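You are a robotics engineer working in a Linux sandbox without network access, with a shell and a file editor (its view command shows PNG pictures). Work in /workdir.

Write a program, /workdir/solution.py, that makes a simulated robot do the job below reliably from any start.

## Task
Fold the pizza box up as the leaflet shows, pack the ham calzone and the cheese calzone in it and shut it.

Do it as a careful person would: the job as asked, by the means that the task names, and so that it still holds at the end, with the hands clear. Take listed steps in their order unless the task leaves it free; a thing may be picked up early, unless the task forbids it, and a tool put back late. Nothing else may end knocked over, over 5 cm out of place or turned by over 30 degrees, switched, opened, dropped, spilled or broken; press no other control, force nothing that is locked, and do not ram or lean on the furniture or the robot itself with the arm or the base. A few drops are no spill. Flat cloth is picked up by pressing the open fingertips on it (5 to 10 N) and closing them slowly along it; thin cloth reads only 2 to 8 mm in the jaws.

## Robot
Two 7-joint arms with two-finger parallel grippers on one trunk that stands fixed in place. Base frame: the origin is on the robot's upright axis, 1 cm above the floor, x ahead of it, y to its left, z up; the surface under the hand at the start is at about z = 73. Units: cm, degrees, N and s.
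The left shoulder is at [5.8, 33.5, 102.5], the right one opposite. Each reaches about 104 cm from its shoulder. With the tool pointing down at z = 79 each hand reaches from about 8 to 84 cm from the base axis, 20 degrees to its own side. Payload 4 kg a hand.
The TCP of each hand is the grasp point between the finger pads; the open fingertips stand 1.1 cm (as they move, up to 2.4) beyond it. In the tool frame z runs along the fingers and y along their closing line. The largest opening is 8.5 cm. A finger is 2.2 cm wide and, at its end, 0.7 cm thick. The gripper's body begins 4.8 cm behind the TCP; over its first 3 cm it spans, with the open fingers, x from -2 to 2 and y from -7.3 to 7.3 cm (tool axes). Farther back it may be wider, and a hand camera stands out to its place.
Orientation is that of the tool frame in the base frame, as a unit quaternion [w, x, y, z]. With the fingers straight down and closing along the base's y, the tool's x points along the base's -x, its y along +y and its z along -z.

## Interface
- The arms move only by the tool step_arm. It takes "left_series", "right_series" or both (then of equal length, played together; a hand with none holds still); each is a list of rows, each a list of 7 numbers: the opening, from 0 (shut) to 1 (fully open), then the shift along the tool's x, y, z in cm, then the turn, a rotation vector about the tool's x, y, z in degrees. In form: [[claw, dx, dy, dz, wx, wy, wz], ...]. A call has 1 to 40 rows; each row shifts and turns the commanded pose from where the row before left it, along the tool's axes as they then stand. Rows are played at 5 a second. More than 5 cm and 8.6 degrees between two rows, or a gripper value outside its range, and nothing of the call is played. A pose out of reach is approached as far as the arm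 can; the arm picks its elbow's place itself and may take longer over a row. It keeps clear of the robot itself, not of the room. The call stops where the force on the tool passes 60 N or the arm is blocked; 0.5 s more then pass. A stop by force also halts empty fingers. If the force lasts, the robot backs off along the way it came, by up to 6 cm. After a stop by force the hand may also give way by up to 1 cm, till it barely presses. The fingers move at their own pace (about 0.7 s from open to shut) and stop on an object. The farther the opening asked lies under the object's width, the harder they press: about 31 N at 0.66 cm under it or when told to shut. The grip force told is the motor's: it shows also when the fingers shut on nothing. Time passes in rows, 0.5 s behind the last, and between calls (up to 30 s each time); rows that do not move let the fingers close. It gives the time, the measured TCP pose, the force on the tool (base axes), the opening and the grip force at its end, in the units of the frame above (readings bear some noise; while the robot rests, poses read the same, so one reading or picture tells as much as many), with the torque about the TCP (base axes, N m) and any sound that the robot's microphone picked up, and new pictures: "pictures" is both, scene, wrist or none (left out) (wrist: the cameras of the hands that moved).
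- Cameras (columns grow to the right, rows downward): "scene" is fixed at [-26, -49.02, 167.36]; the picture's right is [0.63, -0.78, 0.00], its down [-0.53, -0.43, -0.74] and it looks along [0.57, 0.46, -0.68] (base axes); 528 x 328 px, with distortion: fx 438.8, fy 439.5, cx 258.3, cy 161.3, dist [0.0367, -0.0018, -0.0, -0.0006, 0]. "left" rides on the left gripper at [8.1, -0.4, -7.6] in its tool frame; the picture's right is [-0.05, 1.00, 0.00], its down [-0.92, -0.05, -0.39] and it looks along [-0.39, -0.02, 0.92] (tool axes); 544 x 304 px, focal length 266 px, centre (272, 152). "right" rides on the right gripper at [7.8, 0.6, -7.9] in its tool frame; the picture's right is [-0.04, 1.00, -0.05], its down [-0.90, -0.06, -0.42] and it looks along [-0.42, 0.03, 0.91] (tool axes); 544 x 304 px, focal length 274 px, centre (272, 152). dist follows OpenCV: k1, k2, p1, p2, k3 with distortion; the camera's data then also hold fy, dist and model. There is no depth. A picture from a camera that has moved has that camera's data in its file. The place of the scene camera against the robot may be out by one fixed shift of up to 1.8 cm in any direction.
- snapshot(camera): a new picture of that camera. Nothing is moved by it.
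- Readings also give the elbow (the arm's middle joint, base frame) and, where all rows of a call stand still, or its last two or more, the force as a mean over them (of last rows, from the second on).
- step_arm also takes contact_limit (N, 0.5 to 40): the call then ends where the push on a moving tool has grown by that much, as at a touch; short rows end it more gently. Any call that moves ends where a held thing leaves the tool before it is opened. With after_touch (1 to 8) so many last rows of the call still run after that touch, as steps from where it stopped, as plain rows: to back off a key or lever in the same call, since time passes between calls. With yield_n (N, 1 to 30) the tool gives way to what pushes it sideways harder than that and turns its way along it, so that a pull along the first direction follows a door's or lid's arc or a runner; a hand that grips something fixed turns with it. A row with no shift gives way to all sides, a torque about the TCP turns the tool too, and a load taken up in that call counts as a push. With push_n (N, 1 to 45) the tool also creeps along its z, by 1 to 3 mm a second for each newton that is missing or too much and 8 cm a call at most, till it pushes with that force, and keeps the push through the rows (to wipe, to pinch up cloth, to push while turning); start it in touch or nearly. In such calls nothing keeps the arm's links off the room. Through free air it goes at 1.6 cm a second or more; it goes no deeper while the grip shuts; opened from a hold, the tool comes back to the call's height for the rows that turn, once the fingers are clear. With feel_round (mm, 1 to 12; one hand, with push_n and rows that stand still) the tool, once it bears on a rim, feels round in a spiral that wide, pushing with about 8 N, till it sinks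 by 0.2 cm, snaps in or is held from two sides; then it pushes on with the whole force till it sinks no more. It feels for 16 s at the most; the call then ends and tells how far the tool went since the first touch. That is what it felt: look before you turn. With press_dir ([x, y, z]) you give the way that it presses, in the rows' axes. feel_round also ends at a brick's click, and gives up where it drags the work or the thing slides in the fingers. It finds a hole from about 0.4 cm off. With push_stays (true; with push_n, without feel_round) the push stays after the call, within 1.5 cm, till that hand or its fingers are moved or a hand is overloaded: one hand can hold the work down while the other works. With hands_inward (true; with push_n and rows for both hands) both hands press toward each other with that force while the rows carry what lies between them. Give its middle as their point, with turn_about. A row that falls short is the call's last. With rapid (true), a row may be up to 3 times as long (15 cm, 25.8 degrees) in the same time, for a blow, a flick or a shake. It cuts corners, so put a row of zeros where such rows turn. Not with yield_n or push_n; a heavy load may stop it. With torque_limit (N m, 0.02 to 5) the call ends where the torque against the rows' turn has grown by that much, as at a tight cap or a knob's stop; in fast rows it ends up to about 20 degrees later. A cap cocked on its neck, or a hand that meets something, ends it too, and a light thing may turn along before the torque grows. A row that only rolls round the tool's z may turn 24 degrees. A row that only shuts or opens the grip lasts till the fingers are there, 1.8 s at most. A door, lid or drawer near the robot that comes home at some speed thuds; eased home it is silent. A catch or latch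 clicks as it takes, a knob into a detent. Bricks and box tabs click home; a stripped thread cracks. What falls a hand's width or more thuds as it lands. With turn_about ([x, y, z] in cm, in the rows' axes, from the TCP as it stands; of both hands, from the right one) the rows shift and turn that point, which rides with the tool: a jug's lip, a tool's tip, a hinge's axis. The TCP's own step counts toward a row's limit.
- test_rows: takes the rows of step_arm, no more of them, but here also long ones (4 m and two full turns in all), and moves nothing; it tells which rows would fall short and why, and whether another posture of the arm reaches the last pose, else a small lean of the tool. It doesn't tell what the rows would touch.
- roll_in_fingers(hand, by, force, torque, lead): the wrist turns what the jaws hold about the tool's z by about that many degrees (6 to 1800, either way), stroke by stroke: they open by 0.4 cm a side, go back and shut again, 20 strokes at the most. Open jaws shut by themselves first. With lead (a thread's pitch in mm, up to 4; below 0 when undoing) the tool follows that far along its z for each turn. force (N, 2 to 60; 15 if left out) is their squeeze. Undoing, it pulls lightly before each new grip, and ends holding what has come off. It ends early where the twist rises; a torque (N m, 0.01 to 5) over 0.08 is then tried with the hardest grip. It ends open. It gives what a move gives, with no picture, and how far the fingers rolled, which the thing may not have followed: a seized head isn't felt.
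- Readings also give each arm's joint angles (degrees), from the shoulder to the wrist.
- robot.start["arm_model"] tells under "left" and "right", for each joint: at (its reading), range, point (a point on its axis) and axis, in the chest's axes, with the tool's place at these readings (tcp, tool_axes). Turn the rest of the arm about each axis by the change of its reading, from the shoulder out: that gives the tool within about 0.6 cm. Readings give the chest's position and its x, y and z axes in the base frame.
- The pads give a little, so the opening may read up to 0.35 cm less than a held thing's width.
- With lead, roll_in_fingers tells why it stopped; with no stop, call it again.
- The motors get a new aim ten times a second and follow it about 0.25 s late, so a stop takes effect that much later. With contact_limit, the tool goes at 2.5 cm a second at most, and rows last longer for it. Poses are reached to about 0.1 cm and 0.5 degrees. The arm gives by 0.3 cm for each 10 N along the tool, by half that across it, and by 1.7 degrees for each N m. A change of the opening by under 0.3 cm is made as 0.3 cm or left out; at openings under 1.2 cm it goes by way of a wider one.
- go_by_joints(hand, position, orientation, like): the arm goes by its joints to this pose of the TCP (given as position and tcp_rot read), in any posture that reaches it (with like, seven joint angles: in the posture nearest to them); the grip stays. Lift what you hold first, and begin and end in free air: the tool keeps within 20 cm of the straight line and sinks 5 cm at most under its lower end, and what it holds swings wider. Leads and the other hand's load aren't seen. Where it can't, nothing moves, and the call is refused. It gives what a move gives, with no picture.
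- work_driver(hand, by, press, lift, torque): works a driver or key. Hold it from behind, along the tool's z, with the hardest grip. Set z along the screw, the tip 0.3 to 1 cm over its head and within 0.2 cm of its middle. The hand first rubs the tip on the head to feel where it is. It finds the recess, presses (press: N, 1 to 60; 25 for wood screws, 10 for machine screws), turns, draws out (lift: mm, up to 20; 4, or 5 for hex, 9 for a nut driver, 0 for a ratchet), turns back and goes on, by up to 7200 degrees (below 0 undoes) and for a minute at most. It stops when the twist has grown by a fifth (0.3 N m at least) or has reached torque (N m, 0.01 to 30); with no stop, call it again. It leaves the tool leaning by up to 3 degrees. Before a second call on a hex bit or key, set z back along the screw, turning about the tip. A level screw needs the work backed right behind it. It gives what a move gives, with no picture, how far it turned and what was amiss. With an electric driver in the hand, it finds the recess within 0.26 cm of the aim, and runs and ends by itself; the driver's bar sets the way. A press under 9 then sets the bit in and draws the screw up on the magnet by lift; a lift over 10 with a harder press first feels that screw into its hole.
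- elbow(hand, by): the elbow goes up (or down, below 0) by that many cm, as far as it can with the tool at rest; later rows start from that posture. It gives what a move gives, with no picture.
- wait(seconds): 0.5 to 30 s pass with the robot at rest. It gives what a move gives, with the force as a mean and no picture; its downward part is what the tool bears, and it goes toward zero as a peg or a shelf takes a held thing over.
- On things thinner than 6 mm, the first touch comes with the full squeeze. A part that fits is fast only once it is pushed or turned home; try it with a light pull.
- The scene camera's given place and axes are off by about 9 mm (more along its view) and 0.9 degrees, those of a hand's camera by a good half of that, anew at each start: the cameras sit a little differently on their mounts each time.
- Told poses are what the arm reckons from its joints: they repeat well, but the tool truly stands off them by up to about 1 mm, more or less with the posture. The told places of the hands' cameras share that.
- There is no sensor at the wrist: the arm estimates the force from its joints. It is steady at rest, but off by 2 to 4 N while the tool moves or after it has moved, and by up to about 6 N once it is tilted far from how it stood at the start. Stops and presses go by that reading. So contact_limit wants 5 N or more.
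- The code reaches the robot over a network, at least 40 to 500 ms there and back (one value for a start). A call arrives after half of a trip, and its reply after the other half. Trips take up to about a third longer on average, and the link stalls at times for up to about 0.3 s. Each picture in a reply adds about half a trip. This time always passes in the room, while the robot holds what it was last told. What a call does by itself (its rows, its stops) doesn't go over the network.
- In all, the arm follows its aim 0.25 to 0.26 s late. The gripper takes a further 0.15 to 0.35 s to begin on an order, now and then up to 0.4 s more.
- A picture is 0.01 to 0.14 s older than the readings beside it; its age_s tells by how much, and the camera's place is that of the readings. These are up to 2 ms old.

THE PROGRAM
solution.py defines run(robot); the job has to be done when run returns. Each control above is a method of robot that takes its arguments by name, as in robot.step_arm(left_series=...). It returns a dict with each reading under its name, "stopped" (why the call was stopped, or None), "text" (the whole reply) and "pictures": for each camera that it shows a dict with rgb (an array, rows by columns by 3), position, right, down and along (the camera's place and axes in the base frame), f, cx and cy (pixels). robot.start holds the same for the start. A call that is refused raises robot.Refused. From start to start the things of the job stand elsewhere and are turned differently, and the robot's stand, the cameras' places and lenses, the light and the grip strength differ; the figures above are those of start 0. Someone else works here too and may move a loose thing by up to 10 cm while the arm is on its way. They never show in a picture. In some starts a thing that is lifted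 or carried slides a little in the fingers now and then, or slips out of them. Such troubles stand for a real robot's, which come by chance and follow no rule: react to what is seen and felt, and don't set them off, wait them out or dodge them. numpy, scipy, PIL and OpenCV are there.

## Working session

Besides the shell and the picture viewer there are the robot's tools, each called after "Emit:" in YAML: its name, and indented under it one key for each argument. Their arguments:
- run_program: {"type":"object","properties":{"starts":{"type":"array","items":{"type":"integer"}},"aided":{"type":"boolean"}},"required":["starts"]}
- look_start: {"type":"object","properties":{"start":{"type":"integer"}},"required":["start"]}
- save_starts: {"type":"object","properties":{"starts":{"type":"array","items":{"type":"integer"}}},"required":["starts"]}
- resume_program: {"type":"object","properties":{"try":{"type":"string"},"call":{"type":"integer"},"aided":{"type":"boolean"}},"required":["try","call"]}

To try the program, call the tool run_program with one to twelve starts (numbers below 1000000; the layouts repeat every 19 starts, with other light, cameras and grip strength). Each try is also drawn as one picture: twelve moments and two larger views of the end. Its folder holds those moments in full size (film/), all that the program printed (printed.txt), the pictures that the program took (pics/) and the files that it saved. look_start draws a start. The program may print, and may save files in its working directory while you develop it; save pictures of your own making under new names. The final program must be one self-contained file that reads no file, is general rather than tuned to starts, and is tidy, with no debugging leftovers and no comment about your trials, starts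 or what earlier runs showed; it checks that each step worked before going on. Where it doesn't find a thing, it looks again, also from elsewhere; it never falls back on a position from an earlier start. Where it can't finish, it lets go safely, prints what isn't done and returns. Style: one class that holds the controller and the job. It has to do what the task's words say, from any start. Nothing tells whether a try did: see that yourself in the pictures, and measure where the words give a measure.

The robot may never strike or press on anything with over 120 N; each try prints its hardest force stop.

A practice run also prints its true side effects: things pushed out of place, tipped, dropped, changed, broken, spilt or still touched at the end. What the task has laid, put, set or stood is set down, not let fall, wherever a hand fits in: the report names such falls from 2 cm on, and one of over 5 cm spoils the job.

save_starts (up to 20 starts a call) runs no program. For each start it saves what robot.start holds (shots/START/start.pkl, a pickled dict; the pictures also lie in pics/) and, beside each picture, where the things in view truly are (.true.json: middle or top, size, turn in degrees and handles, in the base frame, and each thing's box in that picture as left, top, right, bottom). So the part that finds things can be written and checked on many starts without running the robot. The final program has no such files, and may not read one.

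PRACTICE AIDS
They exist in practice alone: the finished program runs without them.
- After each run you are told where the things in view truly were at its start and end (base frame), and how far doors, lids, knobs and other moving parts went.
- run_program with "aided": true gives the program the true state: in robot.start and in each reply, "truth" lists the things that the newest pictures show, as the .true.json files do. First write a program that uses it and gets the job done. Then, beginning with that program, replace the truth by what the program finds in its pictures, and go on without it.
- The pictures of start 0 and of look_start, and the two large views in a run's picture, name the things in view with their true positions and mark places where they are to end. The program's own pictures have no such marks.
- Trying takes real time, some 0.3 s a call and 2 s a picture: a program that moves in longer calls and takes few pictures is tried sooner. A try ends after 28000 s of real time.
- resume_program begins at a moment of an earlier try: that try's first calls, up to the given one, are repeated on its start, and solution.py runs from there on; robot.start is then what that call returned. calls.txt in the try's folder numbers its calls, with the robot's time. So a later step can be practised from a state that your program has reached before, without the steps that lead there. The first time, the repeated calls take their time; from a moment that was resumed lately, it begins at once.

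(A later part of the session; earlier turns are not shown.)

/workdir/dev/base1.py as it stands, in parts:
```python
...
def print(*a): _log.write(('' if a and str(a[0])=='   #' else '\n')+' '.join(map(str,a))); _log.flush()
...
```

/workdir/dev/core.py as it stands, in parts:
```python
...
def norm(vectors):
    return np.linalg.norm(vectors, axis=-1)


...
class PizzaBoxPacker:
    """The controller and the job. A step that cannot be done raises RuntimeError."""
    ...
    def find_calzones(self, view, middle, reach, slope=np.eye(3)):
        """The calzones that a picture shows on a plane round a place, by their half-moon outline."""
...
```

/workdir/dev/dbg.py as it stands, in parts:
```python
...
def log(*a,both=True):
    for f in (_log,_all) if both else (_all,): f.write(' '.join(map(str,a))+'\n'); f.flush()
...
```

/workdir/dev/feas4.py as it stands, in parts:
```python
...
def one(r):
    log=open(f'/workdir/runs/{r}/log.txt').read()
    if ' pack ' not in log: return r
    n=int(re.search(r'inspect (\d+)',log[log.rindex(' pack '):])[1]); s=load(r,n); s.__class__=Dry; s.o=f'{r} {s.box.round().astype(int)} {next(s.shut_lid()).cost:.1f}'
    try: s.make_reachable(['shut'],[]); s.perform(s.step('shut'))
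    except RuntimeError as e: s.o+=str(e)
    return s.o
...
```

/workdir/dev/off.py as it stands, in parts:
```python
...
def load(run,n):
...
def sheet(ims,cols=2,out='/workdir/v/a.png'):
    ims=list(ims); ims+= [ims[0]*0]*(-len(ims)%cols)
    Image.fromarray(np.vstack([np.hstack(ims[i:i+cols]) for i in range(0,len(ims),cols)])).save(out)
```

```bash
cd /workdir; cat src/50_see.py src/60_room.py
```

```text
    # ---- Pictures ----

    def view(self, camera, picture=None):
        """A picture with its camera's data and a mask of where the arms are in the way."""
        picture = picture or self.robot.snapshot(camera=camera)["pictures"][camera]
        rgb = np.asarray(picture["rgb"], np.float32)
        colour = np.log(cv2.GaussianBlur(rgb, (0, 0), 0.8) + 8)
        view = SimpleNamespace(
            camera=camera, colour=colour, light=colour @ np.float32(BRIGHTER),
            place=np.array(picture["position"], float), axes=np.c_[picture["right"], picture["down"], picture["along"]],
            focus=np.array([picture["f"], picture.get("fy", picture["f"])]), dist=picture.get("dist", (0, 0)),
            centre=np.array([picture["cx"], picture["cy"]]) - 0.5, clear=np.ones(rgb.shape[:2], np.float32))
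        for hand in HANDS:
            place, axes = self.pose(hand)
            jaw = self.reading[hand + "_width"] / 2
            fingers = np.array([(0, side * (jaw + y), z - jaw ** 2 / 14, r) for side in (-1, 1)
                                for y, z, r in ((0.3, 1.6, 1.4), (0.5, 0, 1.6), (1, -2, 2), (1.5, -4, 2.4))])
            balls = np.c_[place + fingers[:, :3] @ axes.T, fingers[:, 3]]
            if hand != camera:
                balls = np.vstack([balls, np.c_[self.balls_now(hand), RADII + 0.3]])
            for *centre, radius in balls:
                ray = centre - view.place
                if ray @ view.axes[:, 2] > radius:
                    ring = centre + radius * turn(unit(ray), np.arange(0, 360, 30)) @ unit(np.cross(ray, view.axes[:, 0]))
                    cv2.fillPoly(view.clear, [np.int32(self.project(view, ring))], 0)
        return view

    def project(self, view, points):
        """The pixels of points in the base frame."""
        mount = self.mounts[view.camera]
        local = ((points - view.place) @ view.axes - mount[:3]) @ turn(mount[3:], 1)
        flat = local[..., :2] / np.maximum(local[..., 2:], 0.5)
        square = np.minimum((flat ** 2).sum(-1, keepdims=True), 2)
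        return view.centre + view.focus * flat * (1 + view.dist[0] * square + view.dist[1] * square ** 2)

    @staticmethod
    def sample(view, image, pixels):
        """The image's values at a grid of pixels; NaN outside the picture and behind the arms."""
        pixels = np.float32(pixels)
        values = cv2.remap(image, pixels, None, cv2.INTER_LINEAR)
        values[cv2.remap(view.clear, pixels, None, cv2.INTER_LINEAR) < 0.99] = np.nan
        return values

    def look(self, hands, target, distance, headings=range(0, 360, 30)):
        """Takes a picture of a point from above, with the hand and from the heading that suit best."""
        self.free_hands()
        leans, plans = [(0, 0), *product((12, 24, 36), range(0, 360, 45))], []
        turns = [attitude(heading, *lean) for heading, lean in product(headings, leans)]
        for hand in hands:
            eye, gaze = self.cameras[hand]
            poses = [(target - axes @ (eye + gaze * distance), axes) for axes in turns]
            plans.append(self.plan_solo([([pose], 20 * (1 + pose[1][2] @ gaze), None) for pose in poses], [hand]))
        plan = min(plans, key=lambda each: each.cost)
        if plan.cost < np.inf:
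            self.stand_aside(OTHER[plan.hand], np.vstack([plan.balls, plan.balls + target - plan.poses[0][0]]), 9)
        self.take_places(plan)
        return self.view(plan.hand)

    # ---- Seeing the box ----

    @staticmethod
    def first_hit(outlines, eye, targets):
        """How far toward each target, as a share of the way, a ray from the eye first meets a panel."""
        hits = np.full(len(targets), np.inf)
        for outline in outlines:
            normal = face_normal(outline)
            shares = (outline[0] - eye) @ normal / ((targets - eye) @ normal + 1e-9)
            spokes = outline - (eye + shares[:, None] * (targets - eye))[:, None]
            following = np.roll(spokes, -1, 1)
            winding = np.arctan2(np.cross(spokes, following) @ normal, (spokes * following).sum(-1)).sum(1)
            hits = np.where((abs(winding) > 3) & (shares > 0), np.minimum(hits, shares), hits)
        return hits

    def rims(self, folds):
        """Points on the panels' rims, with the way along the rim, the way out of the panel and its normal."""
        parts = []
        for outline in self.panels(folds).values():
            edges, normal = np.roll(outline, -1, 0) - outline, face_normal(outline)
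            counts = np.int32(norm(edges) / 0.61)
            edge = np.repeat(np.arange(len(outline)), counts)
            shares = np.concatenate([(np.arange(count) + 0.5) / count for count in counts])
            along = unit(edges[edge])
            parts.append([outline[edge] + edges[edge] * shares[:, None], along, np.cross(along, normal), along * 0 + normal])
        return np.concatenate(parts, 1)

    def seen_rims(self, eye, folds):
        """The rim points at which, for an eye in the box frame, white card borders on the table or on a cut edge.

        Returns which they are, their offsets to the visible face and the way across the border from light to dark.
        """
        points, along, out, normal = self.rims(folds)
        outlines, to_eye = self.panels(folds).values(), unit(eye - points)
        facing = (normal * to_eye).sum(1, keepdims=True)
        normal, across = normal * np.sign(facing), unit(np.cross(along, to_eye)) * np.sign(facing)
        lift = np.where(self.cut[:, None], normal, across) * CARD / 2
        backed = np.isfinite(self.first_hit(outlines, eye, points + lift + 0.45 * across))
        visible = self.first_hit(outlines, eye, points + lift + 0.05 * across) > 0.98
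        visible &= self.first_hit(outlines, eye, points - 0.1 * out) > 0.999
        dark_cut = self.cut & ((out * to_eye).sum(1) > 0.7) & (points[:, 2] > 1)
        keep = visible & (abs(facing[:, 0]) > 0.08) & (dark_cut | ~backed)
        return keep, *(np.where(backed[:, None] & (normal[:, 2:] < 0.45), -way, way)[keep] for way in (lift, across))

    def contrast(self, view, folds, boxes, reach, eye):
        """For each pose of the box, by how much the picture is brighter inside its rims than outside."""
        keep, lift, across = self.seen_rims(eye, folds)
        points = self.rims(folds)[0][keep] + lift
        inside, outside = (self.sample(view, view.light, self.project(
            view, self.spread(boxes, (points + side * across)[::int(reach * 2) + 1]))) for side in (-reach, reach))
        return np.nansum(np.clip(inside - outside, -0.5, 0.5) - 0.1, 1)

    def search_box(self, views, **options):
        """Tries poses all over the table, and fits the box from the few that suit the pictures best."""
        boxes = np.array(list(product(range(24, 86, 2), range(-16, 56, 2), range(-180, 180, 6))), float)
        scores = np.concatenate([sum(self.contrast(view, self.folds, part, 1.6, Z * 60) for view in views)
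                                 for part in np.array_split(boxes, 10)])
        table, folds, mounts = self.table, self.folds, self.mounts
        for _ in range(8):
            self.box, self.table, self.folds, self.mounts = boxes[scores.argmax()], table, dict(folds), dict(mounts)
            scores[(abs((boxes - self.box + 180) % 360 - 180) < (5, 5, 20)).all(1)] = -np.inf
            if self.fit_box(views, **options) > 0.65:
                return True
        self.table, self.folds, self.mounts = table, folds, mounts
        return False

    def find_borders(self, view, reach):
        """Looks across each seen rim, as far as `reach`, for the fall from white card to dark."""
        eye = self.to_box(view.place)
        keep, lift, across = self.seen_rims(eye, self.folds)
        points, along = self.rims(self.folds)[:2, keep]
        pixels, beside, ahead = (self.project(view, self.to_base(points + lift + step * 0.1)) for step in (0, across, along))
        normals = unit(ahead - pixels) @ [[0, 1], [-1, 0]]
        scales = ((beside - pixels) * normals).sum(1) * 10
        normals, scales = normals * np.sign(scales)[:, None], np.clip(abs(scales), 1, 40)
        steps = np.arange(-40, 40.1, 0.5)
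        lines = pixels[:, None] + normals[:, None] * steps[:, None]
        light = np.mean([self.sample(view, view.light, lines + (ahead - pixels)[:, None] * k) for k in (-2, 0, 2)], 0)
        falls, drops, steps = light[:, :-6] - light[:, 6:], np.exp(light[:, 1:-5]) - np.exp(light[:, 5:-1]), steps[3:-3]
        nearness = np.exp(-(steps / (reach * scales[:, None] + 1)) ** 2)
        peaks = (drops >= np.roll(drops, 1, 1)) & (drops >= np.roll(drops, -1, 1))
        best = np.where(peaks, np.tanh(np.nan_to_num(falls) * 2) * nearness, 0).argmax(1)
        ground = self.to_base(eye + (points - eye) * eye[2] / np.maximum(eye[2] - points[:, 2:], 1))
        seen = np.isfinite(falls[:, abs(steps) < 3]).all(1)
        weights = np.clip(np.nan_to_num(falls[np.arange(len(best)), best]) * 4 - 0.3, 0, 1)
        seen &= self.on_table(ground) | (weights > 0.5)
        return SimpleNamespace(view=view, index=np.flatnonzero(keep)[seen], lift=lift[seen], normals=normals[seen],
                               scales=scales[seen], weights=weights[seen], pixels=(pixels + normals * steps[best, None])[seen])

    def match_box(self, views, calibrate=False, table_doubt=0.0):
        """Fits the box's pose and its folded creases to the pictures; to calibrate, also the cameras' mounts.

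        Returns for each rim point that should be seen whether it was found.
        """
        creases = [name for name, angle in self.folds.items() if angle]
        locked = FOLLOWERS["inner"] if self.folds["inner"] > 70 else ()
        cameras = sorted({view.camera for view in views}) if calibrate else []
        start = np.concatenate([self.box, [self.table], [self.folds[name] for name in creases],
                                *(self.mounts[camera] for camera in cameras)])
        doubts = np.r_[2, 2, 5, table_doubt, [1 if name in locked else 4 for name in creases], [0.5] * 6 * len(cameras)]

        def misses(change):
            values = start + change * doubts
            self.box, self.table = values[:3], values[3]
            self.folds.update(zip(creases, values[4:]))
            self.mounts.update(zip(cameras, values[4 + len(creases):].reshape(-1, 6)))
            points = self.rims(self.folds)[0]
            return np.concatenate([((self.project(b.view, self.to_base(points[b.index] + b.lift)) - b.pixels)
                                    * b.normals).sum(1) / b.scales for b in borders])

        change = np.zeros(len(start))
        for reach in (1.5, 1.0, 0.6, 0.3, 0.2):
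            borders = [self.find_borders(view, reach) for view in views]
            trust = np.concatenate([b.weights for b in borders])
            nudged = np.array([misses(change + nudge) for nudge in np.eye(len(start)) / 100])
            errors = misses(change)
            slopes, step = (nudged - errors) * 100, change * 0
            slopes[[4 + i for i, name in enumerate(creases) if "ear" in name]] *= reach < 0.5
            for _ in range(8):
                weighted = slopes * trust / (1 + ((errors + step @ slopes) * 3 / reach) ** 2) / 0.15 ** 2
                spread = np.linalg.inv(weighted @ slopes.T + np.eye(len(start)))
                step = -spread @ (weighted @ errors + change)
            change = change + step
            errors = misses(change)
        return (abs(errors) < 0.2) & (trust > 0.2)

    def fit_box(self, views, credit=0, **options):
        """Fits the box and returns the share of its rim points that were found, with `credit` more counted."""
        found = self.match_box(views, **options)
        return (found.sum() + credit) / (len(found) + 5)

    def track_box(self, hands):
        """Corrects the box's pose from the cameras of hands that hover over it."""
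        box, folds = self.box, dict(self.folds)
        share = self.fit_box([self.view(hand) for hand in hands], credit=8)
        self.folds = folds
        if share < 0.45 or (abs(self.box - box) > (1.3, 1.3, 5)).any():
            self.box = box
            raise RuntimeError("the box is not where it was")

    def judge(self, view, step):
        """Keeps the believed fold angles unless the picture agrees clearly better with another outcome of a step."""
        box, spans, fits = self.box, OUTCOMES.get(step, {step: range(-45 * ("ear" in step), 96, 3)}), []
        rival = max((self.folds | dict(zip(spans, angles)) for angles in product(*spans.values())),
                    key=lambda folds: self.contrast(view, folds, box[None], 0.2, self.to_box(view.place)))
        for folds, bonus in ((self.folds, 2), (self.after(step), 1), (rival, 0)):
            self.folds = dict(folds)
            score = (self.match_box([view]) - 1 / 3).sum() + bonus
            fits.append((score, folds | {name: self.folds[name] for name in spans}))
            self.box = box
        self.folds = max(fits, key=lambda fit: fit[0])[1]

    def inspect(self, steps=()):
        """Looks at the box from above, finds it wherever it has gone and judges what these steps have done."""
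        box, folds, lid_end = self.box, dict(self.folds), self.panels(self.folds)["lid"][1] * (0, 1, 1)
        locked = self.folds["inner"] > 70
        steps = [step for step in steps if not (locked and step in TRAY_STEPS)]
        target = lid_end * (0.8 if "flap" in steps else 0.5 * locked)
        for distance, headings, enough in ((34, range(0, 360, 30), 0.62), (50, (0, 180), 0.56), (50, (90, 270), 0.48)):
            self.box, self.folds = box, dict(folds)
            view = self.look(HANDS, self.to_base(target), distance, headings)
            for search in (False, True):
                if search and not self.search_box([view]):
                    break
                self.fit_box([view])
                self.folds = dict(folds)
                for step in steps:
                    self.judge(view, step)
                judged = dict(self.folds)
                if self.fit_box([view]) > enough:
                    self.folds = judged
                    return view
        raise RuntimeError("the box cannot be found")

    # ---- Seeing the room and the food ----

    def grid(self, origin, angle, aheads, asides, high=0.0):
        """Points over the table, in rows that lie one behind the other in the direction of `angle`."""
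        points = np.stack(np.meshgrid(aheads, asides, self.table + high, indexing="ij"), -1)[:, :, 0]
        return points @ turn(Z, -angle) + (*origin[:2], 0)

    def colours(self, view, grid, hide_box=False):
        """The logarithms of the colours at a grid of points; NaN where they are not seen."""
        image = view.colour.copy()
        for outline in self.panels(self.folds).values() if hide_box else ():
            corners = [np.int32(self.project(view, self.to_base(outline)))]
            cv2.polylines(cv2.fillPoly(image, corners, [np.nan] * 3), corners, True, [np.nan] * 3, 8)
        return self.sample(view, image, self.project(view, grid))

    def find_edge(self, views, angles, aheads, asides, changes):
        """The line on the table, within a span from the box, beyond which the colour changes most in one of some ways.

        Returns the direction across it and the plane whose normal points back from it to the box.
        """
        best, aheads = (-np.inf,), np.arange(*aheads, 0.25)
        for angle in angles:
            grid = self.grid(self.box, angle, aheads, np.arange(*asides))
            colours = np.hstack([self.colours(view, grid, hide_box=True) for view in views])
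            colours[np.tile(self.distance(grid, "food") < 1, len(views))] = np.nan
            rises = np.nansum(np.clip((colours[4:] - colours[:-4]) @ np.transpose(changes), -0.3, 0.3), 1).max(1)
            best = max(best, (rises.max(), angle, aheads[rises.argmax() + 2]))
        strength, angle, far = best
        if strength < 2:
            raise RuntimeError("the room round the box cannot be made out")
        return angle, -np.array([cos(angle), sin(angle), 0, far + self.box[:2] @ (cos(angle), sin(angle))])

    def find_wall(self, views):
        return self.find_edge(views, np.arange(65, 115, 0.5), (8, 60), (-40, 20), [BRIGHTER])

    def find_room(self, views):
        """Finds the wall on the left, the stove on the right, the table's front edge and the leaflet at its back."""
        left, wall = self.find_wall(views)
        to_wall = self.box[:2] @ wall[:2] - wall[3]
        self.obstacles = {"wall": np.array([wall])}
        _, stove = self.find_edge(views, [left - 180], (55 - to_wall, 85 - to_wall), (-10, 35), [-BRIGHTER])
        to_stove = self.box[:2] @ stove[:2] - stove[3]
        _, front = self.find_edge(views, [left + 90], (4, 30), (-to_wall, to_stove), [-BRIGHTER, 2 * WARMER])
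        self.table_edges = np.array([wall, stove, front])
        self.obstacles["stove"] = np.array([stove, -front + (0, 0, 0, 3), (*Z, self.table + STOVE_HEIGHT)])
        self.obstacles["pots"] = np.array([stove - (0, 0, 0, 3), -front - (0, 0, 0, 25), (*Z, self.table + POT_HEIGHT)])
        self.find_food(views)
        ahead, foot = self.find_edge(views, np.arange(-115, -65) + left, (12, 55), (3 - to_stove, to_wall - 3), [BRIGHTER])
        face = turn(Z, ahead) @ (-cos(LEAFLET_LEAN), 0, sin(LEAFLET_LEAN))
        self.obstacles["leaflet"] = np.array([(*face, face @ (foot[:3] * foot[3] + Z * self.table)),
                                              (*Z, self.table + LEAFLET_HEIGHT)])

    def on_table(self, points, margins=0.0):
        return (points @ self.table_edges[:, :3].T > self.table_edges[:, 3] + margins).all(-1)

    def warmth(self, view, grid, hide_box=False):
        """By how much each point of a grid is more golden than the table and the card, and how many times brighter."""
        around = self.grid(self.box, 0, np.arange(-70.0, 70), np.arange(-70.0, 70))
        table, colours = self.colours(view, around, hide_box)[self.on_table(around)], self.colours(view, grid, hide_box)
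        return (colours @ WARMER - np.nanpercentile(table @ WARMER, 20),
                np.exp(colours @ BRIGHTER - np.nanmedian(table @ BRIGHTER)))

    def find_food(self, views):
        """Finds the golden patches on the table, which are the board and the calzones, and makes obstacles of them."""
        grid = self.grid(self.box, 0, np.arange(-45, 45, 0.4), np.arange(-70, 60, 0.4), BOARD)
        warmth, brightness = np.stack([self.warmth(view, grid, hide_box=True) for view in views], 1)
        warmth *= np.clip(brightness - 0.3, 1, 2)
        golden = ((warmth > 0.3).sum(0) > (warmth < 0.3).sum(0)) & (abs(self.to_box(grid)[..., :2]).max(-1) > HALF)
        golden = cv2.morphologyEx(np.uint8(golden & self.on_table(grid, (1.5, 0, 0.5))), cv2.MORPH_OPEN, np.ones((6, 6)))
        self.obstacles = {name: planes for name, planes in self.obstacles.items() if "food" not in name}
        self.patches = []
        for contour in cv2.findContours(golden, cv2.RETR_EXTERNAL, cv2.CHAIN_APPROX_SIMPLE)[0]:
            middle, size, angle = cv2.minAreaRect(np.float32(grid[contour[:, 0, 1], contour[:, 0, 0], :2]))
            normals = turn(Z, angle + np.arange(0, 360, 90)) @ X
            sides = np.c_[normals, normals[:, :2] @ middle + np.tile(size, 2) / 2]
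            name = f"food {len(self.patches)}" + (" on the board" if np.prod(size) > 150 else "")
            self.obstacles[name] = np.vstack([sides, (*Z, self.table + BOARD + CALZONE_HEIGHT)])
            self.patches.append(np.array([*middle, self.table + BOARD]))

    def find_calzones(self, view, middle, reach, slope=np.eye(3)):
        """The calzones that a picture shows on a plane round a place, by their half-moon outline."""
        steps = np.arange(-reach - 6, reach + 6, 0.12)
        grid = middle + self.grid((0, 0), 0, steps, steps, 0.6 - self.table) @ slope.T
        ahead, aside = np.gradient(self.colours(view, grid) @ np.c_[BRIGHTER, 2 * WARMER], 0.12, axis=(0, 1))
        *edges, power = (gaussian_filter(part.sum(-1), 1) for part in
                         (ahead ** 2 - aside ** 2, 2 * ahead * aside, ahead ** 2 + aside ** 2))
        edges = turn(Z, np.arange(0, 360, 10))[:, :2, 0] @ np.stack(edges, 1) / (power[:, None] + 0.16)
        edges = np.float32(np.nan_to_num(edges, nan=0.25))
        outline = along_line(CALZONE, 0.6)[:-1]
        tangents = np.roll(outline, -1, 0) - np.roll(outline, 1, 0)
        normals = bearing(tangents) + 90
        size, yaws, scores = len(steps) - 100, np.arange(0, 360, 3), []
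        for yaw in yaws:
            cells = np.int32(outline @ turn(Z, -yaw) / 0.12 + 50.5)
            fits = [edges[i:i + size, round(normal / 5) % 36, j:j + size] for (i, j, _), normal in zip(cells, normals + yaw)]
            arcs = np.array([arc.mean(0) for arc in np.array_split(fits, 7)])
            scores.append((arcs.mean(0) + arcs.min(0)) / 2)
        grid, found = grid[50:-50, 50:-50], []
        scores = np.array(scores) * cv2.erode(np.uint8(~(self.warmth(view, grid)[0] < 0.3)), np.ones((19, 19)))
        while scores.max() > 0.5:
            k, i, j = np.unravel_index(scores.argmax(), scores.shape)
            found.append(SimpleNamespace(place=grid[i, j] - slope[:, 2] * 0.6, yaw=yaws[k], score=scores.max()))
            scores *= norm(grid - grid[i, j]) > 4
        return found

    def find_perched(self, view, spot):
        """The calzones near a spot that lie across the top of a wall rather than flat below it."""
        x, y, _ = self.to_box(spot)
        out = np.sign(x) * X if abs(x) > -y else -Y
        found = self.find_calzones(view, self.to_base((x, y, BOARD / 2)), 10)
        for slope in turn(turn(Z, self.box[2] + 90) @ out, np.arange(-26, 27, 13)):
            found += self.find_calzones(view, self.to_base(np.where(out, out * HALF, (x, y, WALL + CARD))), 5, slope)
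        return [each for each in found if each.place[2] > self.table + PERCHED
                and all(other.score <= each.score or norm((other.place - each.place)[:2]) > 4 for other in found)]
```

```bash
cd /workdir; cat dev/off.py; cat dev/full.py; cat /tmp/v.py; cat dev/res.sh; cat dev/f.sh; ls runs/085_start74 | head -40
```

```text
"""Offline access to the views saved by Shadow."""
import sys,glob,pickle,json,time
from core import *
from PIL import Image
np.set_printoptions(precision=1,suppress=True,linewidth=200)
def load(run,n):
    d=f'/workdir/runs/{run}'; reading,T,B,D=pickle.load(open(f'{d}/view{n}.pkl','rb'))
    s=PizzaBoxPacker.__new__(PizzaBoxPacker); s.__dict__.update(D); s.reading=reading; s.T=T; s.B=B
    eyes={h:s.pose(h)[0]+s.pose(h)[1]@s.cameras[h][0] for h in HANDS}
    F=[f for f in sorted(glob.glob(d+'/pics/*t.png'),key=lambda p:int(p.split('/')[-1].split('_')[0])) if norm(json.load(open(f[:-4]+'.json'))['position']-eyes[f.split('_')[-1][:-4]])<.15]
    ns=sorted(int(f.split('view')[-1][:-4]) for f in glob.glob(d+'/view*.pkl')); A=sorted(glob.glob(d+'/pics/*t.png'),key=lambda p:int(p.split('/')[-1].split('_')[0]))
    f=min(F,key=lambda f:abs(A.index(f)-len(A)-ns.index(n)+len(ns)))
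    pic=json.load(open(f[:-4]+'.json')); pic['rgb']=np.array(Image.open(f).convert('RGB')); s.file=f
    s.v=s.view(f.split('_')[-1][:-4],pic); s.v.rgb=pic['rgb']
    return s
def overlay(s,v=None,k=2):
    v=v or s.v; im=cv2.resize(v.rgb,None,fx=k,fy=k,interpolation=cv2.INTER_CUBIC)
    keep,lift,_=s.seen_rims(s.to_box(v.place),s.folds)
    for p in s.project(v,s.to_base(s.rims(s.folds)[0][keep]+lift)): cv2.circle(im,tuple(np.int32((p+.5)*k)),2,(255,0,0),-1)
    return im
def sheet(ims,cols=2,out='/workdir/v/a.png'):
    ims=list(ims); ims+= [ims[0]*0]*(-len(ims)%cols)
    Image.fromarray(np.vstack([np.hstack(ims[i:i+cols]) for i in range(0,len(ims),cols)])).save(out)

def main(robot):
    s=Shadow(robot); s.patience=3
    s.do_job(); log('DONE',s.robot.n,s.reading['t'],s.ferr(['back','lid','flap']))
from off import *
I=[]
for a in sys.argv[1:]:
    r,n=a.split('@'); s=load(r,int(n)); I.append(overlay(s,k=1)); print(a,s.box,s.B,[round(s.folds[k]) for k in ('back','lid','flap')],s.to_box(s.v.place))
sheet(I)
#!/bin/bash
# res.sh RUN CALL LOUD PATIENCE: build a solution that carries on from a saved state
cd /workdir; (echo "LOUD=${3:-0}; PAT=${4:-0}"; cat dev/rest.py) > /tmp/rest.py; python3 dev/mk.py /tmp/rest.py runs/$1/state$2.pkl
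f () 
{ 
    awk -v a=$2 -v b=$3 '{n=($1=="inspect"||$1=="track"||$1=="!!")?$2:$1} n+0>=a && n+0<=b' runs/$1/all.txt | grep -v "snap t=None  #  $" | sed "s/{'stopped': 'stopped in //; s/the force on the tool changed by as much as was asked.*/TOUCH/; s/  */ /g; s/\[ /[/g; s/ \]/]/g; s/t=[0-9.None]* //; s/gaps [^#]*//" | cut -c1-${4:-150}
}
all.txt
calls.txt
film
film.png
log.txt
pics
printed.txt
solution.py
state114.pkl
state128.pkl
state158.pkl
state17.pkl
state180.pkl
state210.pkl
state224.pkl
state282.pkl
state296.pkl
state316.pkl
state333.pkl
state335.pkl
state364.pkl
state374.pkl
state403.pkl
state415.pkl
state425.pkl
state56.pkl
view105.pkl
view106.pkl
view11.pkl
view114.pkl
view117.pkl
view119.pkl
view128.pkl
view130.pkl
view135.pkl
view136.pkl
view14.pkl
view158.pkl
view160.pkl
view165.pkl
```

```bash
cd /workdir; cat > /tmp/a.py <<'E'
from off import *
I=[]
for n in (370,411,421):
    s=load('085_start74',n); I.append(cv2.resize(s.v.rgb,None,fx=1.4,fy=1.4))
    print(n,s.file,[(c.place,c.yaw,round(c.score,2)) for c in s.loose], s.table)
    for c in s.loose:
        print([(d.place,d.yaw,round(d.score,2)) for d in s.find_calzones(s.v,c.place,2.5)])
    print({k:v for k,v in s.T.items() if 'calz' in str(k)} if isinstance(s.T,dict) else type(s.T))
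s=load('085_start90',370); I.append(cv2.resize(s.v.rgb,None,fx=1.4,fy=1.4)); print([(c.place,c.yaw,round(c.score,2)) for c in s.loose])
sheet(I)
E
dev/py /tmp/a.py; . dev/f.sh; f 085_start74 335 403 170 | cut -c1-170 | head -90
```

```text
370 /workdir/runs/085_start74/pics/421_left.png [(array([74.1, -4.3, 75.4]), np.int64(324), np.float32(0.91))] 74.38
[]
{'ham calzone': {'name': 'ham calzone', 'centre': [53.6, 16.0, 76.0], 'size': [10.4, 4.8, 2.5], 'yaw': 91.0, 'tilt': 0, 'foot_top_z': [74.7, 77.2]}, 'cheese calzone': {'name': 'cheese calzone', 'centre': [74.2, -4.0, 76.6], 'size': [10.4, 4.8, 2.5], 'yaw': -37.0, 'tilt': 0, 'foot_top_z': [75.3, 77.9]}}
411 /workdir/runs/085_start74/pics/463_left.png [(array([74.3, -4. , 75.4]), np.int64(321), np.float32(0.91))] 74.38
[]
{'ham calzone': {'name': 'ham calzone', 'centre': [53.6, 16.0, 76.0], 'size': [10.4, 4.8, 2.5], 'yaw': 91.0, 'tilt': 0, 'foot_top_z': [74.7, 77.2]}, 'cheese calzone': {'name': 'cheese calzone', 'centre': [74.2, -3.7, 76.6], 'size': [10.4, 4.8, 2.5], 'yaw': -38.0, 'tilt': 0, 'foot_top_z': [75.3, 77.9]}}
421 /workdir/runs/085_start74/pics/474_left.png [(array([74.2, -3.8, 75.4]), np.int64(324), np.float32(0.92))] 74.38
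[]
{'ham calzone': {'name': 'ham calzone', 'centre': [53.6, 16.0, 76.0], 'size': [10.4, 4.8, 2.5], 'yaw': 91.0, 'tilt': 0, 'foot_top_z': [74.7, 77.2]}, 'cheese calzone': {'name': 'cheese calzone', 'centre': [74.2, -3.7, 76.6], 'size': [10.4, 4.8, 2.5], 'yaw': -38.0, 'tilt': 0, 'foot_top_z': [75.3, 77.9]}}
[(array([59.6, 16.9, 75.7]), np.int64(33), np.float32(0.91)), (array([55.7,  7.5, 75.7]), np.int64(168), np.float32(0.75))]
 inspect 335 0.83 err[0. -0. -0.3] 
336 go_b r[7.4 -19.3 23.] F[-2 1 2] # 
337 pack [63.7 -3.8 75.4] 114 -2.9 r c3.3 l0 spin-23 h5.6
338 go_b l[5.7 25.6 31.6] F[0 -1 0] # 
339 go_b r[6.8 -19.2 10.] F[-2 0 2] # 
340 step r[6.8 -19.2 10.5] F[-2 0 2] w6.08 g0 # 
342 step r[6.5 -19.2 4.5] F[-1 1 0] w6.08 g0 # 
343 step r[6.5 -19.2 1.8] F[0 2 0] w6.08 g0 # 
344 step r[6.5 -19.2 1.6] F[0 2 0] w5.38 g0 # 
345 step r[6.6 -19.2 0.9] F[-1 1 3] w5.38 g0 # row 13 (right hand): TOUCH
346 step r[6.6 -19.2 0.9] F[-1 1 3] w5.38 g1 # row 5 (right hand): TOUCH
347 step r[6.6 -19.2 1.1] F[-1 1 1] w5.38 g0 # 
348 step r[6.6 -19.2 1.1] F[-1 1 2] w5.07 g0 # 
349 step r[6.6 -19.2 1.] F[0 1 2] w4.8 g0 # 
350 step r[6.6 -19.2 1.] F[-1 0 3] w4.49 g2 # 
351 step r[6.5 -19.3 1.8] F[-1 0 0] w4.49 g2 # ham[63.4 -3.5 77.4 115. 0.] 
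352 wait # 
353 wait # 
354 wait # 
355 wait # 
356 step r[-3. 0.4 4.4] F[-1 -1 1] w4.49 g2 # ham[53.6 16. 80. 91. 0.] 
357 step r[-3. 0.3 0.3] F[-1 0 1] w4.49 g2 # ham[53.6 16. 76. 91. 0.] 
358 step r[-3. 0.3 0.5] F[-1 0 2] w5.42 g0 # 
359 step r[-3. 0.4 4.6] F[-1 1 0] w5.42 g0 # 
360 step r[-3.1 0.4 12.2] F[0 1 0] w5.42 g0 # 
361 step r[-3.1 0.5 11.8] F[-1 0 0] # 
362 go_b r[-2.9 -16.4 21.6] F[0 1 0] # 
363 go_b l[0.3 10.3 30.3] F[-1 2 -1] # 
 inspect 364 0.81 err[0. 0. -0.1] 
365 go_b r[7.6 -19.3 23.1] F[-2 -1 2] # 
366 pack [74.1 -4.3 75.4] 324 2.9 l c5.5 l18 spin-53 h5.6
367 go_b r[-10.9 -32.3 31.6] F[-2 0 0] # 
368 go_b l[17.8 -20.3 10.2] F[1 1 3] # 
369 step l[17.7 -20.2 10.9] F[0 1 2] w6.16 g0 # 
!! 370 a calzone is not where it was < pack_one pack_one
371 step l[17.6 -20.1 12.4] F[0 1 1] w6.16 g0 # 
372 step l[17.8 -20.2 11.9] F[1 0 1] # 
373 go_b l[-2.6 8. 30.3] F[1 -1 2] # 
 inspect 374 0.83 err[0. -0.1 -0.1] 
375 go_b r[7.1 -19.4 22.9] F[-1 0 0] # 
376 pack [74.2 -4.2 75.4] 324 2.9 l c5.3 l18 spin-53 h5.6
377 go_b r[-11. -32.2 31.6] F[1 1 1] # 
378 go_b l[17.9 -20.1 10.3] F[0 0 1] # 
379 step l[17.7 -20. 10.8] F[0 0 0] w6.12 g0 # 
381 step l[17.8 -19.9 4.8] F[1 0 2] w6.12 g0 # 
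382 step l[17.9 -20. 2.1] F[2 0 2] w6.12 g0 # 
383 step l[17.9 -20. 1.9] F[2 0 2] w5.42 g0 # 
384 step l[18. -20. 1.3] F[1 1 3] w5.42 g0 # row 15 (left hand): TOUCH
385 step l[17.9 -20. 1.3] F[1 1 4] w5.42 g0 # row 7 (left hand): TOUCH
386 step l[18. -20. 1.5] F[0 -1 0] w5.42 g0 # 
387 step l[18. -20.1 1.5] F[0 0 0] w5.11 g0 # 
388 step l[18. -20.1 1.4] F[0 0 0] w4.76 g0 # 
389 step l[18. -20.1 1.4] F[0 0 2] w4.52 g2 # 
390 step l[18. -20.1 2.1] F[1 1 -1] w4.52 g1 # che[74.2 -4. 77.3 -37. 0.] 
391 wait # 
392 wait # 
393 wait # 
394 wait # 
395 step l[17.5 -19.6 6.1] F[0 0 1] w4.45 g0 # che[74.2 -3.7 76.6 -38. 0.] row 5 (left hand): the held thing left the tool; the commanded pose is now the '}
396 step l[2.9 -0.2 4.9] F[0 0 1] w4.45 g0 # 
397 step l[2.9 -0.1 0.9] F[-1 0 2] w4.45 g0 # 
398 step l[2.9 -0.1 1.1] F[0 0 2] w5.34 g0 # 
399 step l[2.8 -0.1 5.1] F[0 0 -2] w5.34 g0 # 
400 step l[2.8 -0. 12.4] F[1 -1 -1] w5.34 g0 # 
401 step l[2.8 -0.2 12.] F[1 -1 0] # 
402 go_b l[0.3 10.2 30.4] F[0 -1 -2] # 
 inspect 403 0.79 err[0.1 0. -0.] 
```

View /workdir/v/a.png

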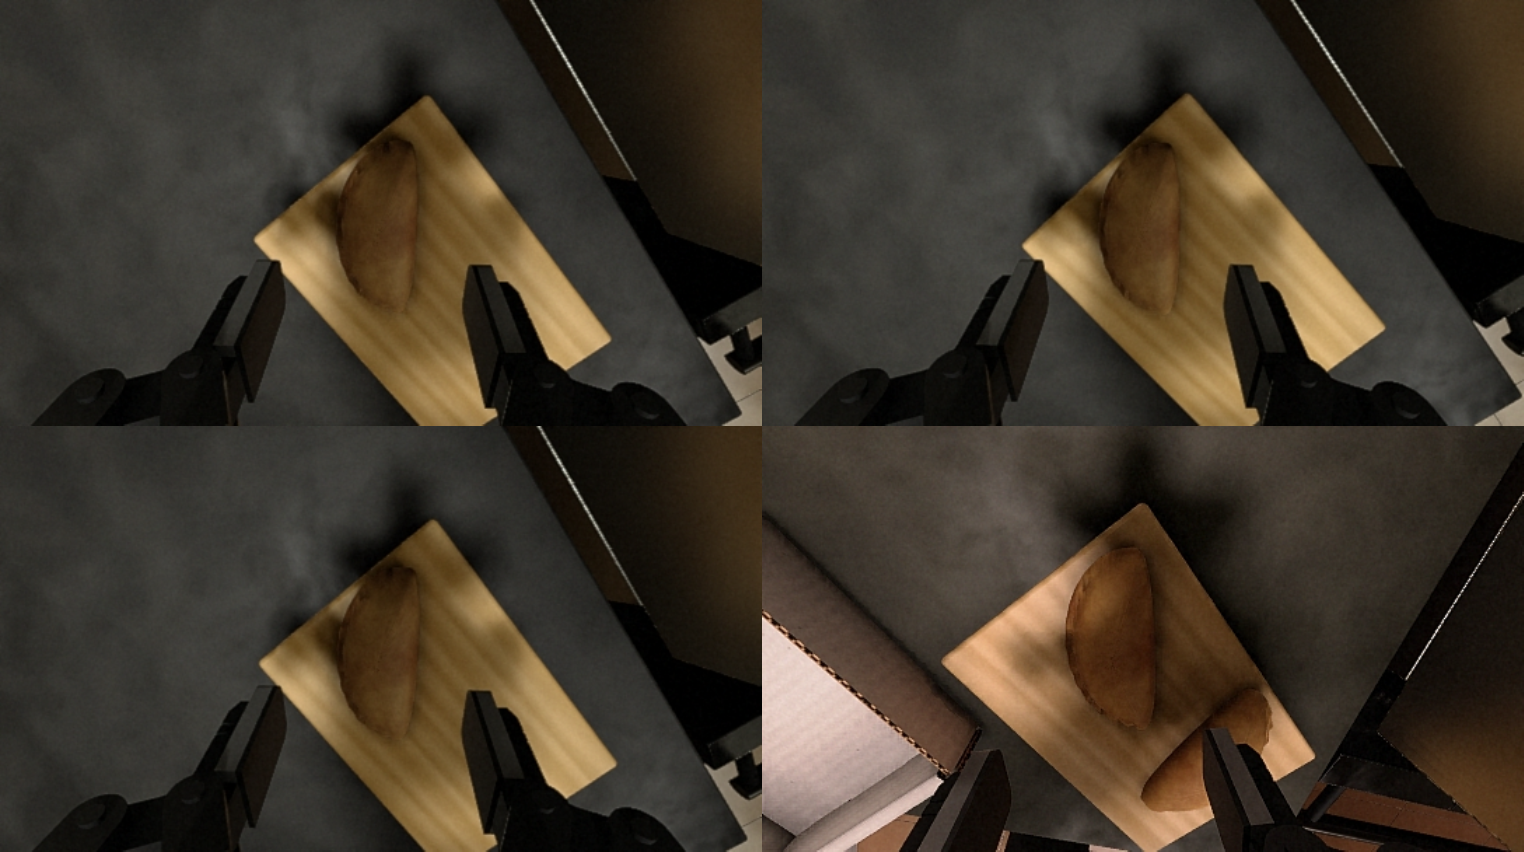

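```bash
cd /workdir; cat > /tmp/a.py <<'E'
from off import *
import inspect as ins, re, textwrap, core
src=textwrap.dedent(ins.getsource(PizzaBoxPacker.find_calzones)).replace('> 0.5:','> 0.2:').replace("score=scores.max())","score=scores.max(),arcs=ARC[k][:,i,j])").replace("scores.append(","ARC.append(arcs); scores.append(").replace("    steps =","    ARC=[]; steps =",1)
exec(src,core.__dict__); PizzaBoxPacker.fc=core.find_calzones
np.set_printoptions(precision=2)
import re
for run in sorted(glob.glob('/workdir/runs/08[35]_start*')):
    r=run.split('/')[-1]
    ns=sorted(int(f.split('view')[-1][:-4]) for f in glob.glob(run+'/view*.pkl'))
    for l in open(run+'/log.txt'):
        m=re.match(r'(\d+) pack \[(.*?)\] (\d+)',l)
        if m:
            n=min(k for k in ns if k>int(m[1])); p=np.array(m[2].split(),float)
            try: s=load(r,n)
            except Exception as e: print(r,n,e); continue
            d=s.fc(s.v,p,2.5)
            t=min((v for k,v in s.T.items() if 'calz' in k),key=lambda v:norm(np.array(v['centre'])-p))
            if d: d=d[0]; print(r[4:],n,round(d.score,2),d.arcs,'near',(d.place-t['centre'])[:2],(d.yaw-t['yaw']+180)%360-180,'far',(p-t['centre'])[:2],(int(m[3])-t['yaw']+180)%360-180,t['size'][:2])
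            else: print(r,n,'none')
E
dev/py /tmp/a.py
```

```text
start58 366 0.84 [0.95 0.8  0.9  0.92 0.88 0.81 0.96] near [-0.2   0.04] -1.0 far [-0.1 -0.1] 2.0 [10.4, 4.8]
start58 418 0.86 [0.93 0.84 0.92 0.92 0.92 0.83 0.94] near [-0.14  0.12] 2.0 far [0.2 0.1] -1.0 [10.4, 4.8]
start60 333 0.58 [0.8  0.81 0.41 0.65 0.68 0.9  0.97] near [0.02 0.04] 0.0 far [ 0.  -0.1] -3.0 [10.4, 4.8]
start60 379 0.66 [0.78 0.78 0.6  0.59 0.59 0.84 0.97] near [ 0.22 -0.2 ] 0.0 far [ 0.2 -0.1] -3.0 [10.4, 4.8]
start62 353 0.82 [0.81 0.81 0.86 0.8  0.83 0.81 0.91] near [-0.12  0.26] 0.0 far [0.1 0. ] 0.0 [10.4, 4.8]
start62 383 0.71 [0.84 0.63 0.94 0.88 0.87 0.62 0.82] near [ 0.02 -0.  ] 3.0 far [0.  0.1] 0.0 [10.4, 4.8]
start63 316 0.56 [0.8  0.65 0.89 0.8  0.43 0.56 0.67] near [0.12 0.02] 1.0 far [0.1 0. ] 1.0 [10.4, 4.8]
start63 343 0.51 [0.97 0.71 0.38 0.55 0.38 0.64 0.87] near [ 0.02 -0.28] 0.0 far [ 0.  -0.3] 0.0 [10.4, 4.8]
start64 375 0.81 [0.97 0.88 0.75 0.9  0.89 0.79 0.92] near [-0.18 -0.24] 1.0 far [-0.2  0.1] -2.0 [10.4, 4.8]
start64 404 0.73 [0.95 0.72 0.65 0.86 0.72 0.9  0.94] near [-0.02 -0.08] 0.0 far [ 0.2 -0.1] 0.0 [10.4, 4.8]
start65 336 0.86 [0.96 0.81 0.86 0.93 0.91 0.92 0.96] near [-0.16 -0.08] 0.0 far [-0.3 -0.1] 0.0 [10.4, 4.8]
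start65 363 0.75 [0.97 0.76 0.76 0.75 0.7  0.76 0.92] near [-0.04 -0.2 ] 1.0 far [-0.3 -0.1] 1.0 [10.4, 4.8]
start66 340 0.81 [0.97 0.76 0.91 0.9  0.85 0.75 0.88] near [-0.3   0.14] -3.0 far [-0.2  0. ] 0.0 [10.4, 4.8]
start66 369 0.84 [0.88 0.8  0.88 0.88 0.88 0.9  0.96] near [ 0.16 -0.22] 0.0 far [-0.1  0. ] 0.0 [10.4, 4.8]
start67 356 0.79 [0.91 0.74 0.78 0.83 0.9  0.87 0.88] near [-0. -0.] 1.0 far [0.1 0.1] 1.0 [10.4, 4.8]
start67 385 0.82 [0.89 0.79 0.91 0.79 0.92 0.87 0.87] near [-0.2  -0.22] -1.0 far [-0.1  0. ] -1.0 [10.4, 4.8]
start68 365 0.83 [0.93 0.87 0.86 0.89 0.9  0.78 0.93] near [-0.    0.04] -1.0 far [ 0.1 -0.1] -1.0 [10.4, 4.8]
start68 392 0.76 [0.89 0.72 0.87 0.77 0.78 0.75 0.75] near [ 0.16 -0.3 ] -2.0 far [-0.1 -0.2] -2.0 [10.4, 4.8]
start69 330 0.8 [0.94 0.78 0.9  0.96 0.9  0.72 0.94] near [-0.08  0.14] 0.0 far [-0.1  0. ] 0.0 [10.4, 4.8]
start69 357 0.88 [0.96 0.88 0.85 0.91 0.89 0.9  0.94] near [ 0.04 -0.06] -1.0 far [-0.1 -0.2] -1.0 [10.4, 4.8]
start70 330 0.79 [0.95 0.75 0.85 0.82 0.9  0.77 0.82] near [-0.08 -0.08] 0.0 far [-0.1 -0.1] 0.0 [10.4, 4.8]
start70 358 0.87 [0.98 0.85 0.83 0.95 0.92 0.85 0.99] near [0.16 0.12] 2.0 far [-0.1  0.1] -1.0 [10.4, 4.8]
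start70 401 0.67 [0.73 0.66 0.67 0.73 0.89 0.6  0.88] near [ 0.44 -0.08] 0.0 far [ 0.3 -0.1] 0.0 [10.4, 4.8]
start72 365 0.68 [0.94 0.72 0.6  0.68 0.76 0.83 0.85] near [-0.16 -0.2 ] -1.0 far [-0.3 -0.1] -1.0 [10.4, 4.8]
start72 404 0.65 [0.81 0.87 0.67 0.56 0.7  0.75 0.84] near [-0.18 -0.08] 0.0 far [-0.2 -0.1] 0.0 [10.4, 4.8]
start73 334 0.79 [0.82 0.76 0.78 0.81 0.89 0.79 0.82] near [ 0.1  -0.08] 0.0 far [ 0.2 -0.1] 0.0 [10.4, 4.8]
start73 365 0.68 [0.89 0.76 0.88 0.76 0.59 0.66 0.9 ] near [-0.22  0.12] -3.0 far [0.  0.1] 0.0 [10.4, 4.8]
start74 341 0.56 [0.95 0.64 0.73 0.65 0.51 0.45 0.75] near [-0.14 -0.16] -1.0 far [ 0.2 -0.3] -1.0 [10.4, 4.8]
start74 370 0.49 [0.72 0.4  0.67 0.52 0.86 0.36 0.81] near [ 0.28 -0.16] -2.0 far [-0.1 -0.3] 1.0 [10.4, 4.8]
start74 380 0.53 [0.6  0.5  0.76 0.73 0.8  0.43 0.6 ] near [ 0.14 -0.18] 1.0 far [ 0.  -0.2] 1.0 [10.4, 4.8]
start74 411 0.49 [0.51 0.44 0.61 0.52 0.87 0.4  0.74] near [ 0.36 -0.28] -4.0 far [ 0.1 -0.3] -1.0 [10.4, 4.8]
start74 421 0.44 [0.42 0.36 0.5  0.59 0.92 0.34 0.68] near [ 0.14 -0.2 ] -4.0 far [ 0.  -0.1] 2.0 [10.4, 4.8]
start74 431 0.43 [0.37 0.45 0.52 0.46 0.87 0.35 0.47] near [ 0.58 -0.42] -10.0 far [ 0.2 -0.2] -1.0 [10.4, 4.8]
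start75 320 0.73 [0.74 0.83 0.67 0.74 0.93 0.76 0.89] near [ 0.04 -0.26] -1.0 far [-0.1 -0.4] -1.0 [10.4, 4.8]
start75 348 0.72 [0.84 0.79 0.81 0.79 0.74 0.65 0.85] near [-0.06 -0.2 ] 0.0 far [-0.2 -0.1] 0.0 [10.4, 4.8]
start76 315 0.77 [0.97 0.76 0.71 0.88 0.8  0.75 0.86] near [ 0.18 -0.08] 3.0 far [-0.2 -0.1] 0.0 [10.4, 4.8]
start76 348 0.76 [0.89 0.83 0.88 0.86 0.7  0.73 0.9 ] near [-0.2   0.12] 2.0 far [-0.1  0.1] 2.0 [10.4, 4.8]
start78 366 0.79 [0.93 0.78 0.8  0.74 0.77 0.92 0.95] near [ 0.02 -0.06] -1.0 far [ 0.  -0.2] -1.0 [10.4, 4.8]
start78 394 0.83 [0.9  0.86 0.9  0.91 0.77 0.92 0.97] near [ 0.08 -0.2 ] 1.0 far [ 0.3 -0.1] 1.0 [10.4, 4.8]
start79 329 0.61 [0.58 0.63 0.57 0.76 0.53 0.75 0.95] near [ 0.02 -0.  ] 3.0 far [0.  0.1] 0.0 [10.4, 4.8]
start79 366 0.62 [0.75 0.67 0.58 0.71 0.54 0.7  0.89] near [ 0.24 -0.14] -1.0 far [0.1 0.2] -1.0 [10.4, 4.8]
start79 398 0.85 [0.96 0.85 0.82 0.91 0.89 0.82 0.96] near [ 0.04 -0.1 ] -2.0 far [0.5 0. ] -2.0 [10.4, 4.8]
start80 335 0.81 [0.93 0.78 0.8  0.83 0.87 0.84 0.89] near [-0.08 -0.2 ] -1.0 far [-0.1 -0.1] -1.0 [10.4, 4.8]
start80 365 0.7 [0.95 0.67 0.84 0.85 0.62 0.64 0.92] near [ 0.04 -0.42] 0.0 far [-0.1 -0.2] 0.0 [10.4, 4.8]
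start82 334 0.25 [0.25 0.25 0.25 0.25 0.25 0.25 0.25] near [-2.4 -2.6] -126.0 far [ 0.1 -0.1] 0.0 [10.4, 4.8]
start82 340 0.77 [0.97 0.8  0.91 0.82 0.75 0.72 0.85] near [-0.06 -0.18] 0.0 far [-0.2 -0.2] 0.0 [10.4, 4.8]
start82 369 0.76 [0.81 0.76 0.89 0.88 0.85 0.71 0.77] near [-0.1  -0.12] 1.0 far [0.  0.1] 1.0 [10.4, 4.8]
start82 382 0.78 [0.83 0.76 0.91 0.9  0.83 0.74 0.79] near [-0.08  0.04] 0.0 far [-0.1 -0.1] 0.0 [10.4, 4.8]
start83 325 0.68 [0.94 0.73 0.61 0.8  0.58 0.84 0.91] near [-0.12 -0.22] 0.0 far [0.1 0. ] 0.0 [10.4, 4.8]
start83 354 0.6 [0.9  0.48 0.53 0.79 0.83 0.66 0.89] near [-0.1  -0.06] -2.0 far [ 0.  -0.2] -2.0 [10.4, 4.8]
start83 402 0.83 [0.96 0.79 0.85 0.88 0.84 0.86 0.91] near [ 0.16 -0.08] -1.0 far [-0.1 -0.1] -1.0 [10.4, 4.8]
start85 342 0.53 [0.45 0.49 0.62 0.71 0.46 0.68 0.79] near [0.18 0.16] 6.0 far [-0.2 -0.1] 0.0 [10.4, 4.8]
start85 371 0.56 [0.82 0.59 0.54 0.64 0.49 0.52 0.79] near [-0.18 -0.2 ] 0.0 far [-0.2 -0.1] 0.0 [10.4, 4.8]
start90 370 0.49 [0.66 0.57 0.88 0.9  0.86 0.3  0.58] near [-0.06  0.04] -2.0 far [-0.2 -0.1] 1.0 [10.4, 4.8]
start90 380 0.69 [0.82 0.59 0.92 0.83 0.81 0.66 0.91] near [-0.08  0.02] 1.0 far [-0.1  0. ] 1.0 [10.4, 4.8]
start90 407 0.66 [0.88 0.61 0.6  0.61 0.83 0.85 0.67] near [-0.04 -0.3 ] -1.0 far [-0.3 -0.2] -1.0 [10.4, 4.8]
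start91 353 0.81 [0.95 0.88 0.77 0.86 0.79 0.84 0.85] near [-0.  -0.3] -1.0 far [ 0.1 -0.2] 5.0 [10.4, 4.8]
start91 381 0.82 [0.91 0.92 0.78 0.9  0.78 0.87 0.9 ] near [ 0.02 -0.1 ] 0.0 far [0. 0.] 0.0 [10.4, 4.8]
```

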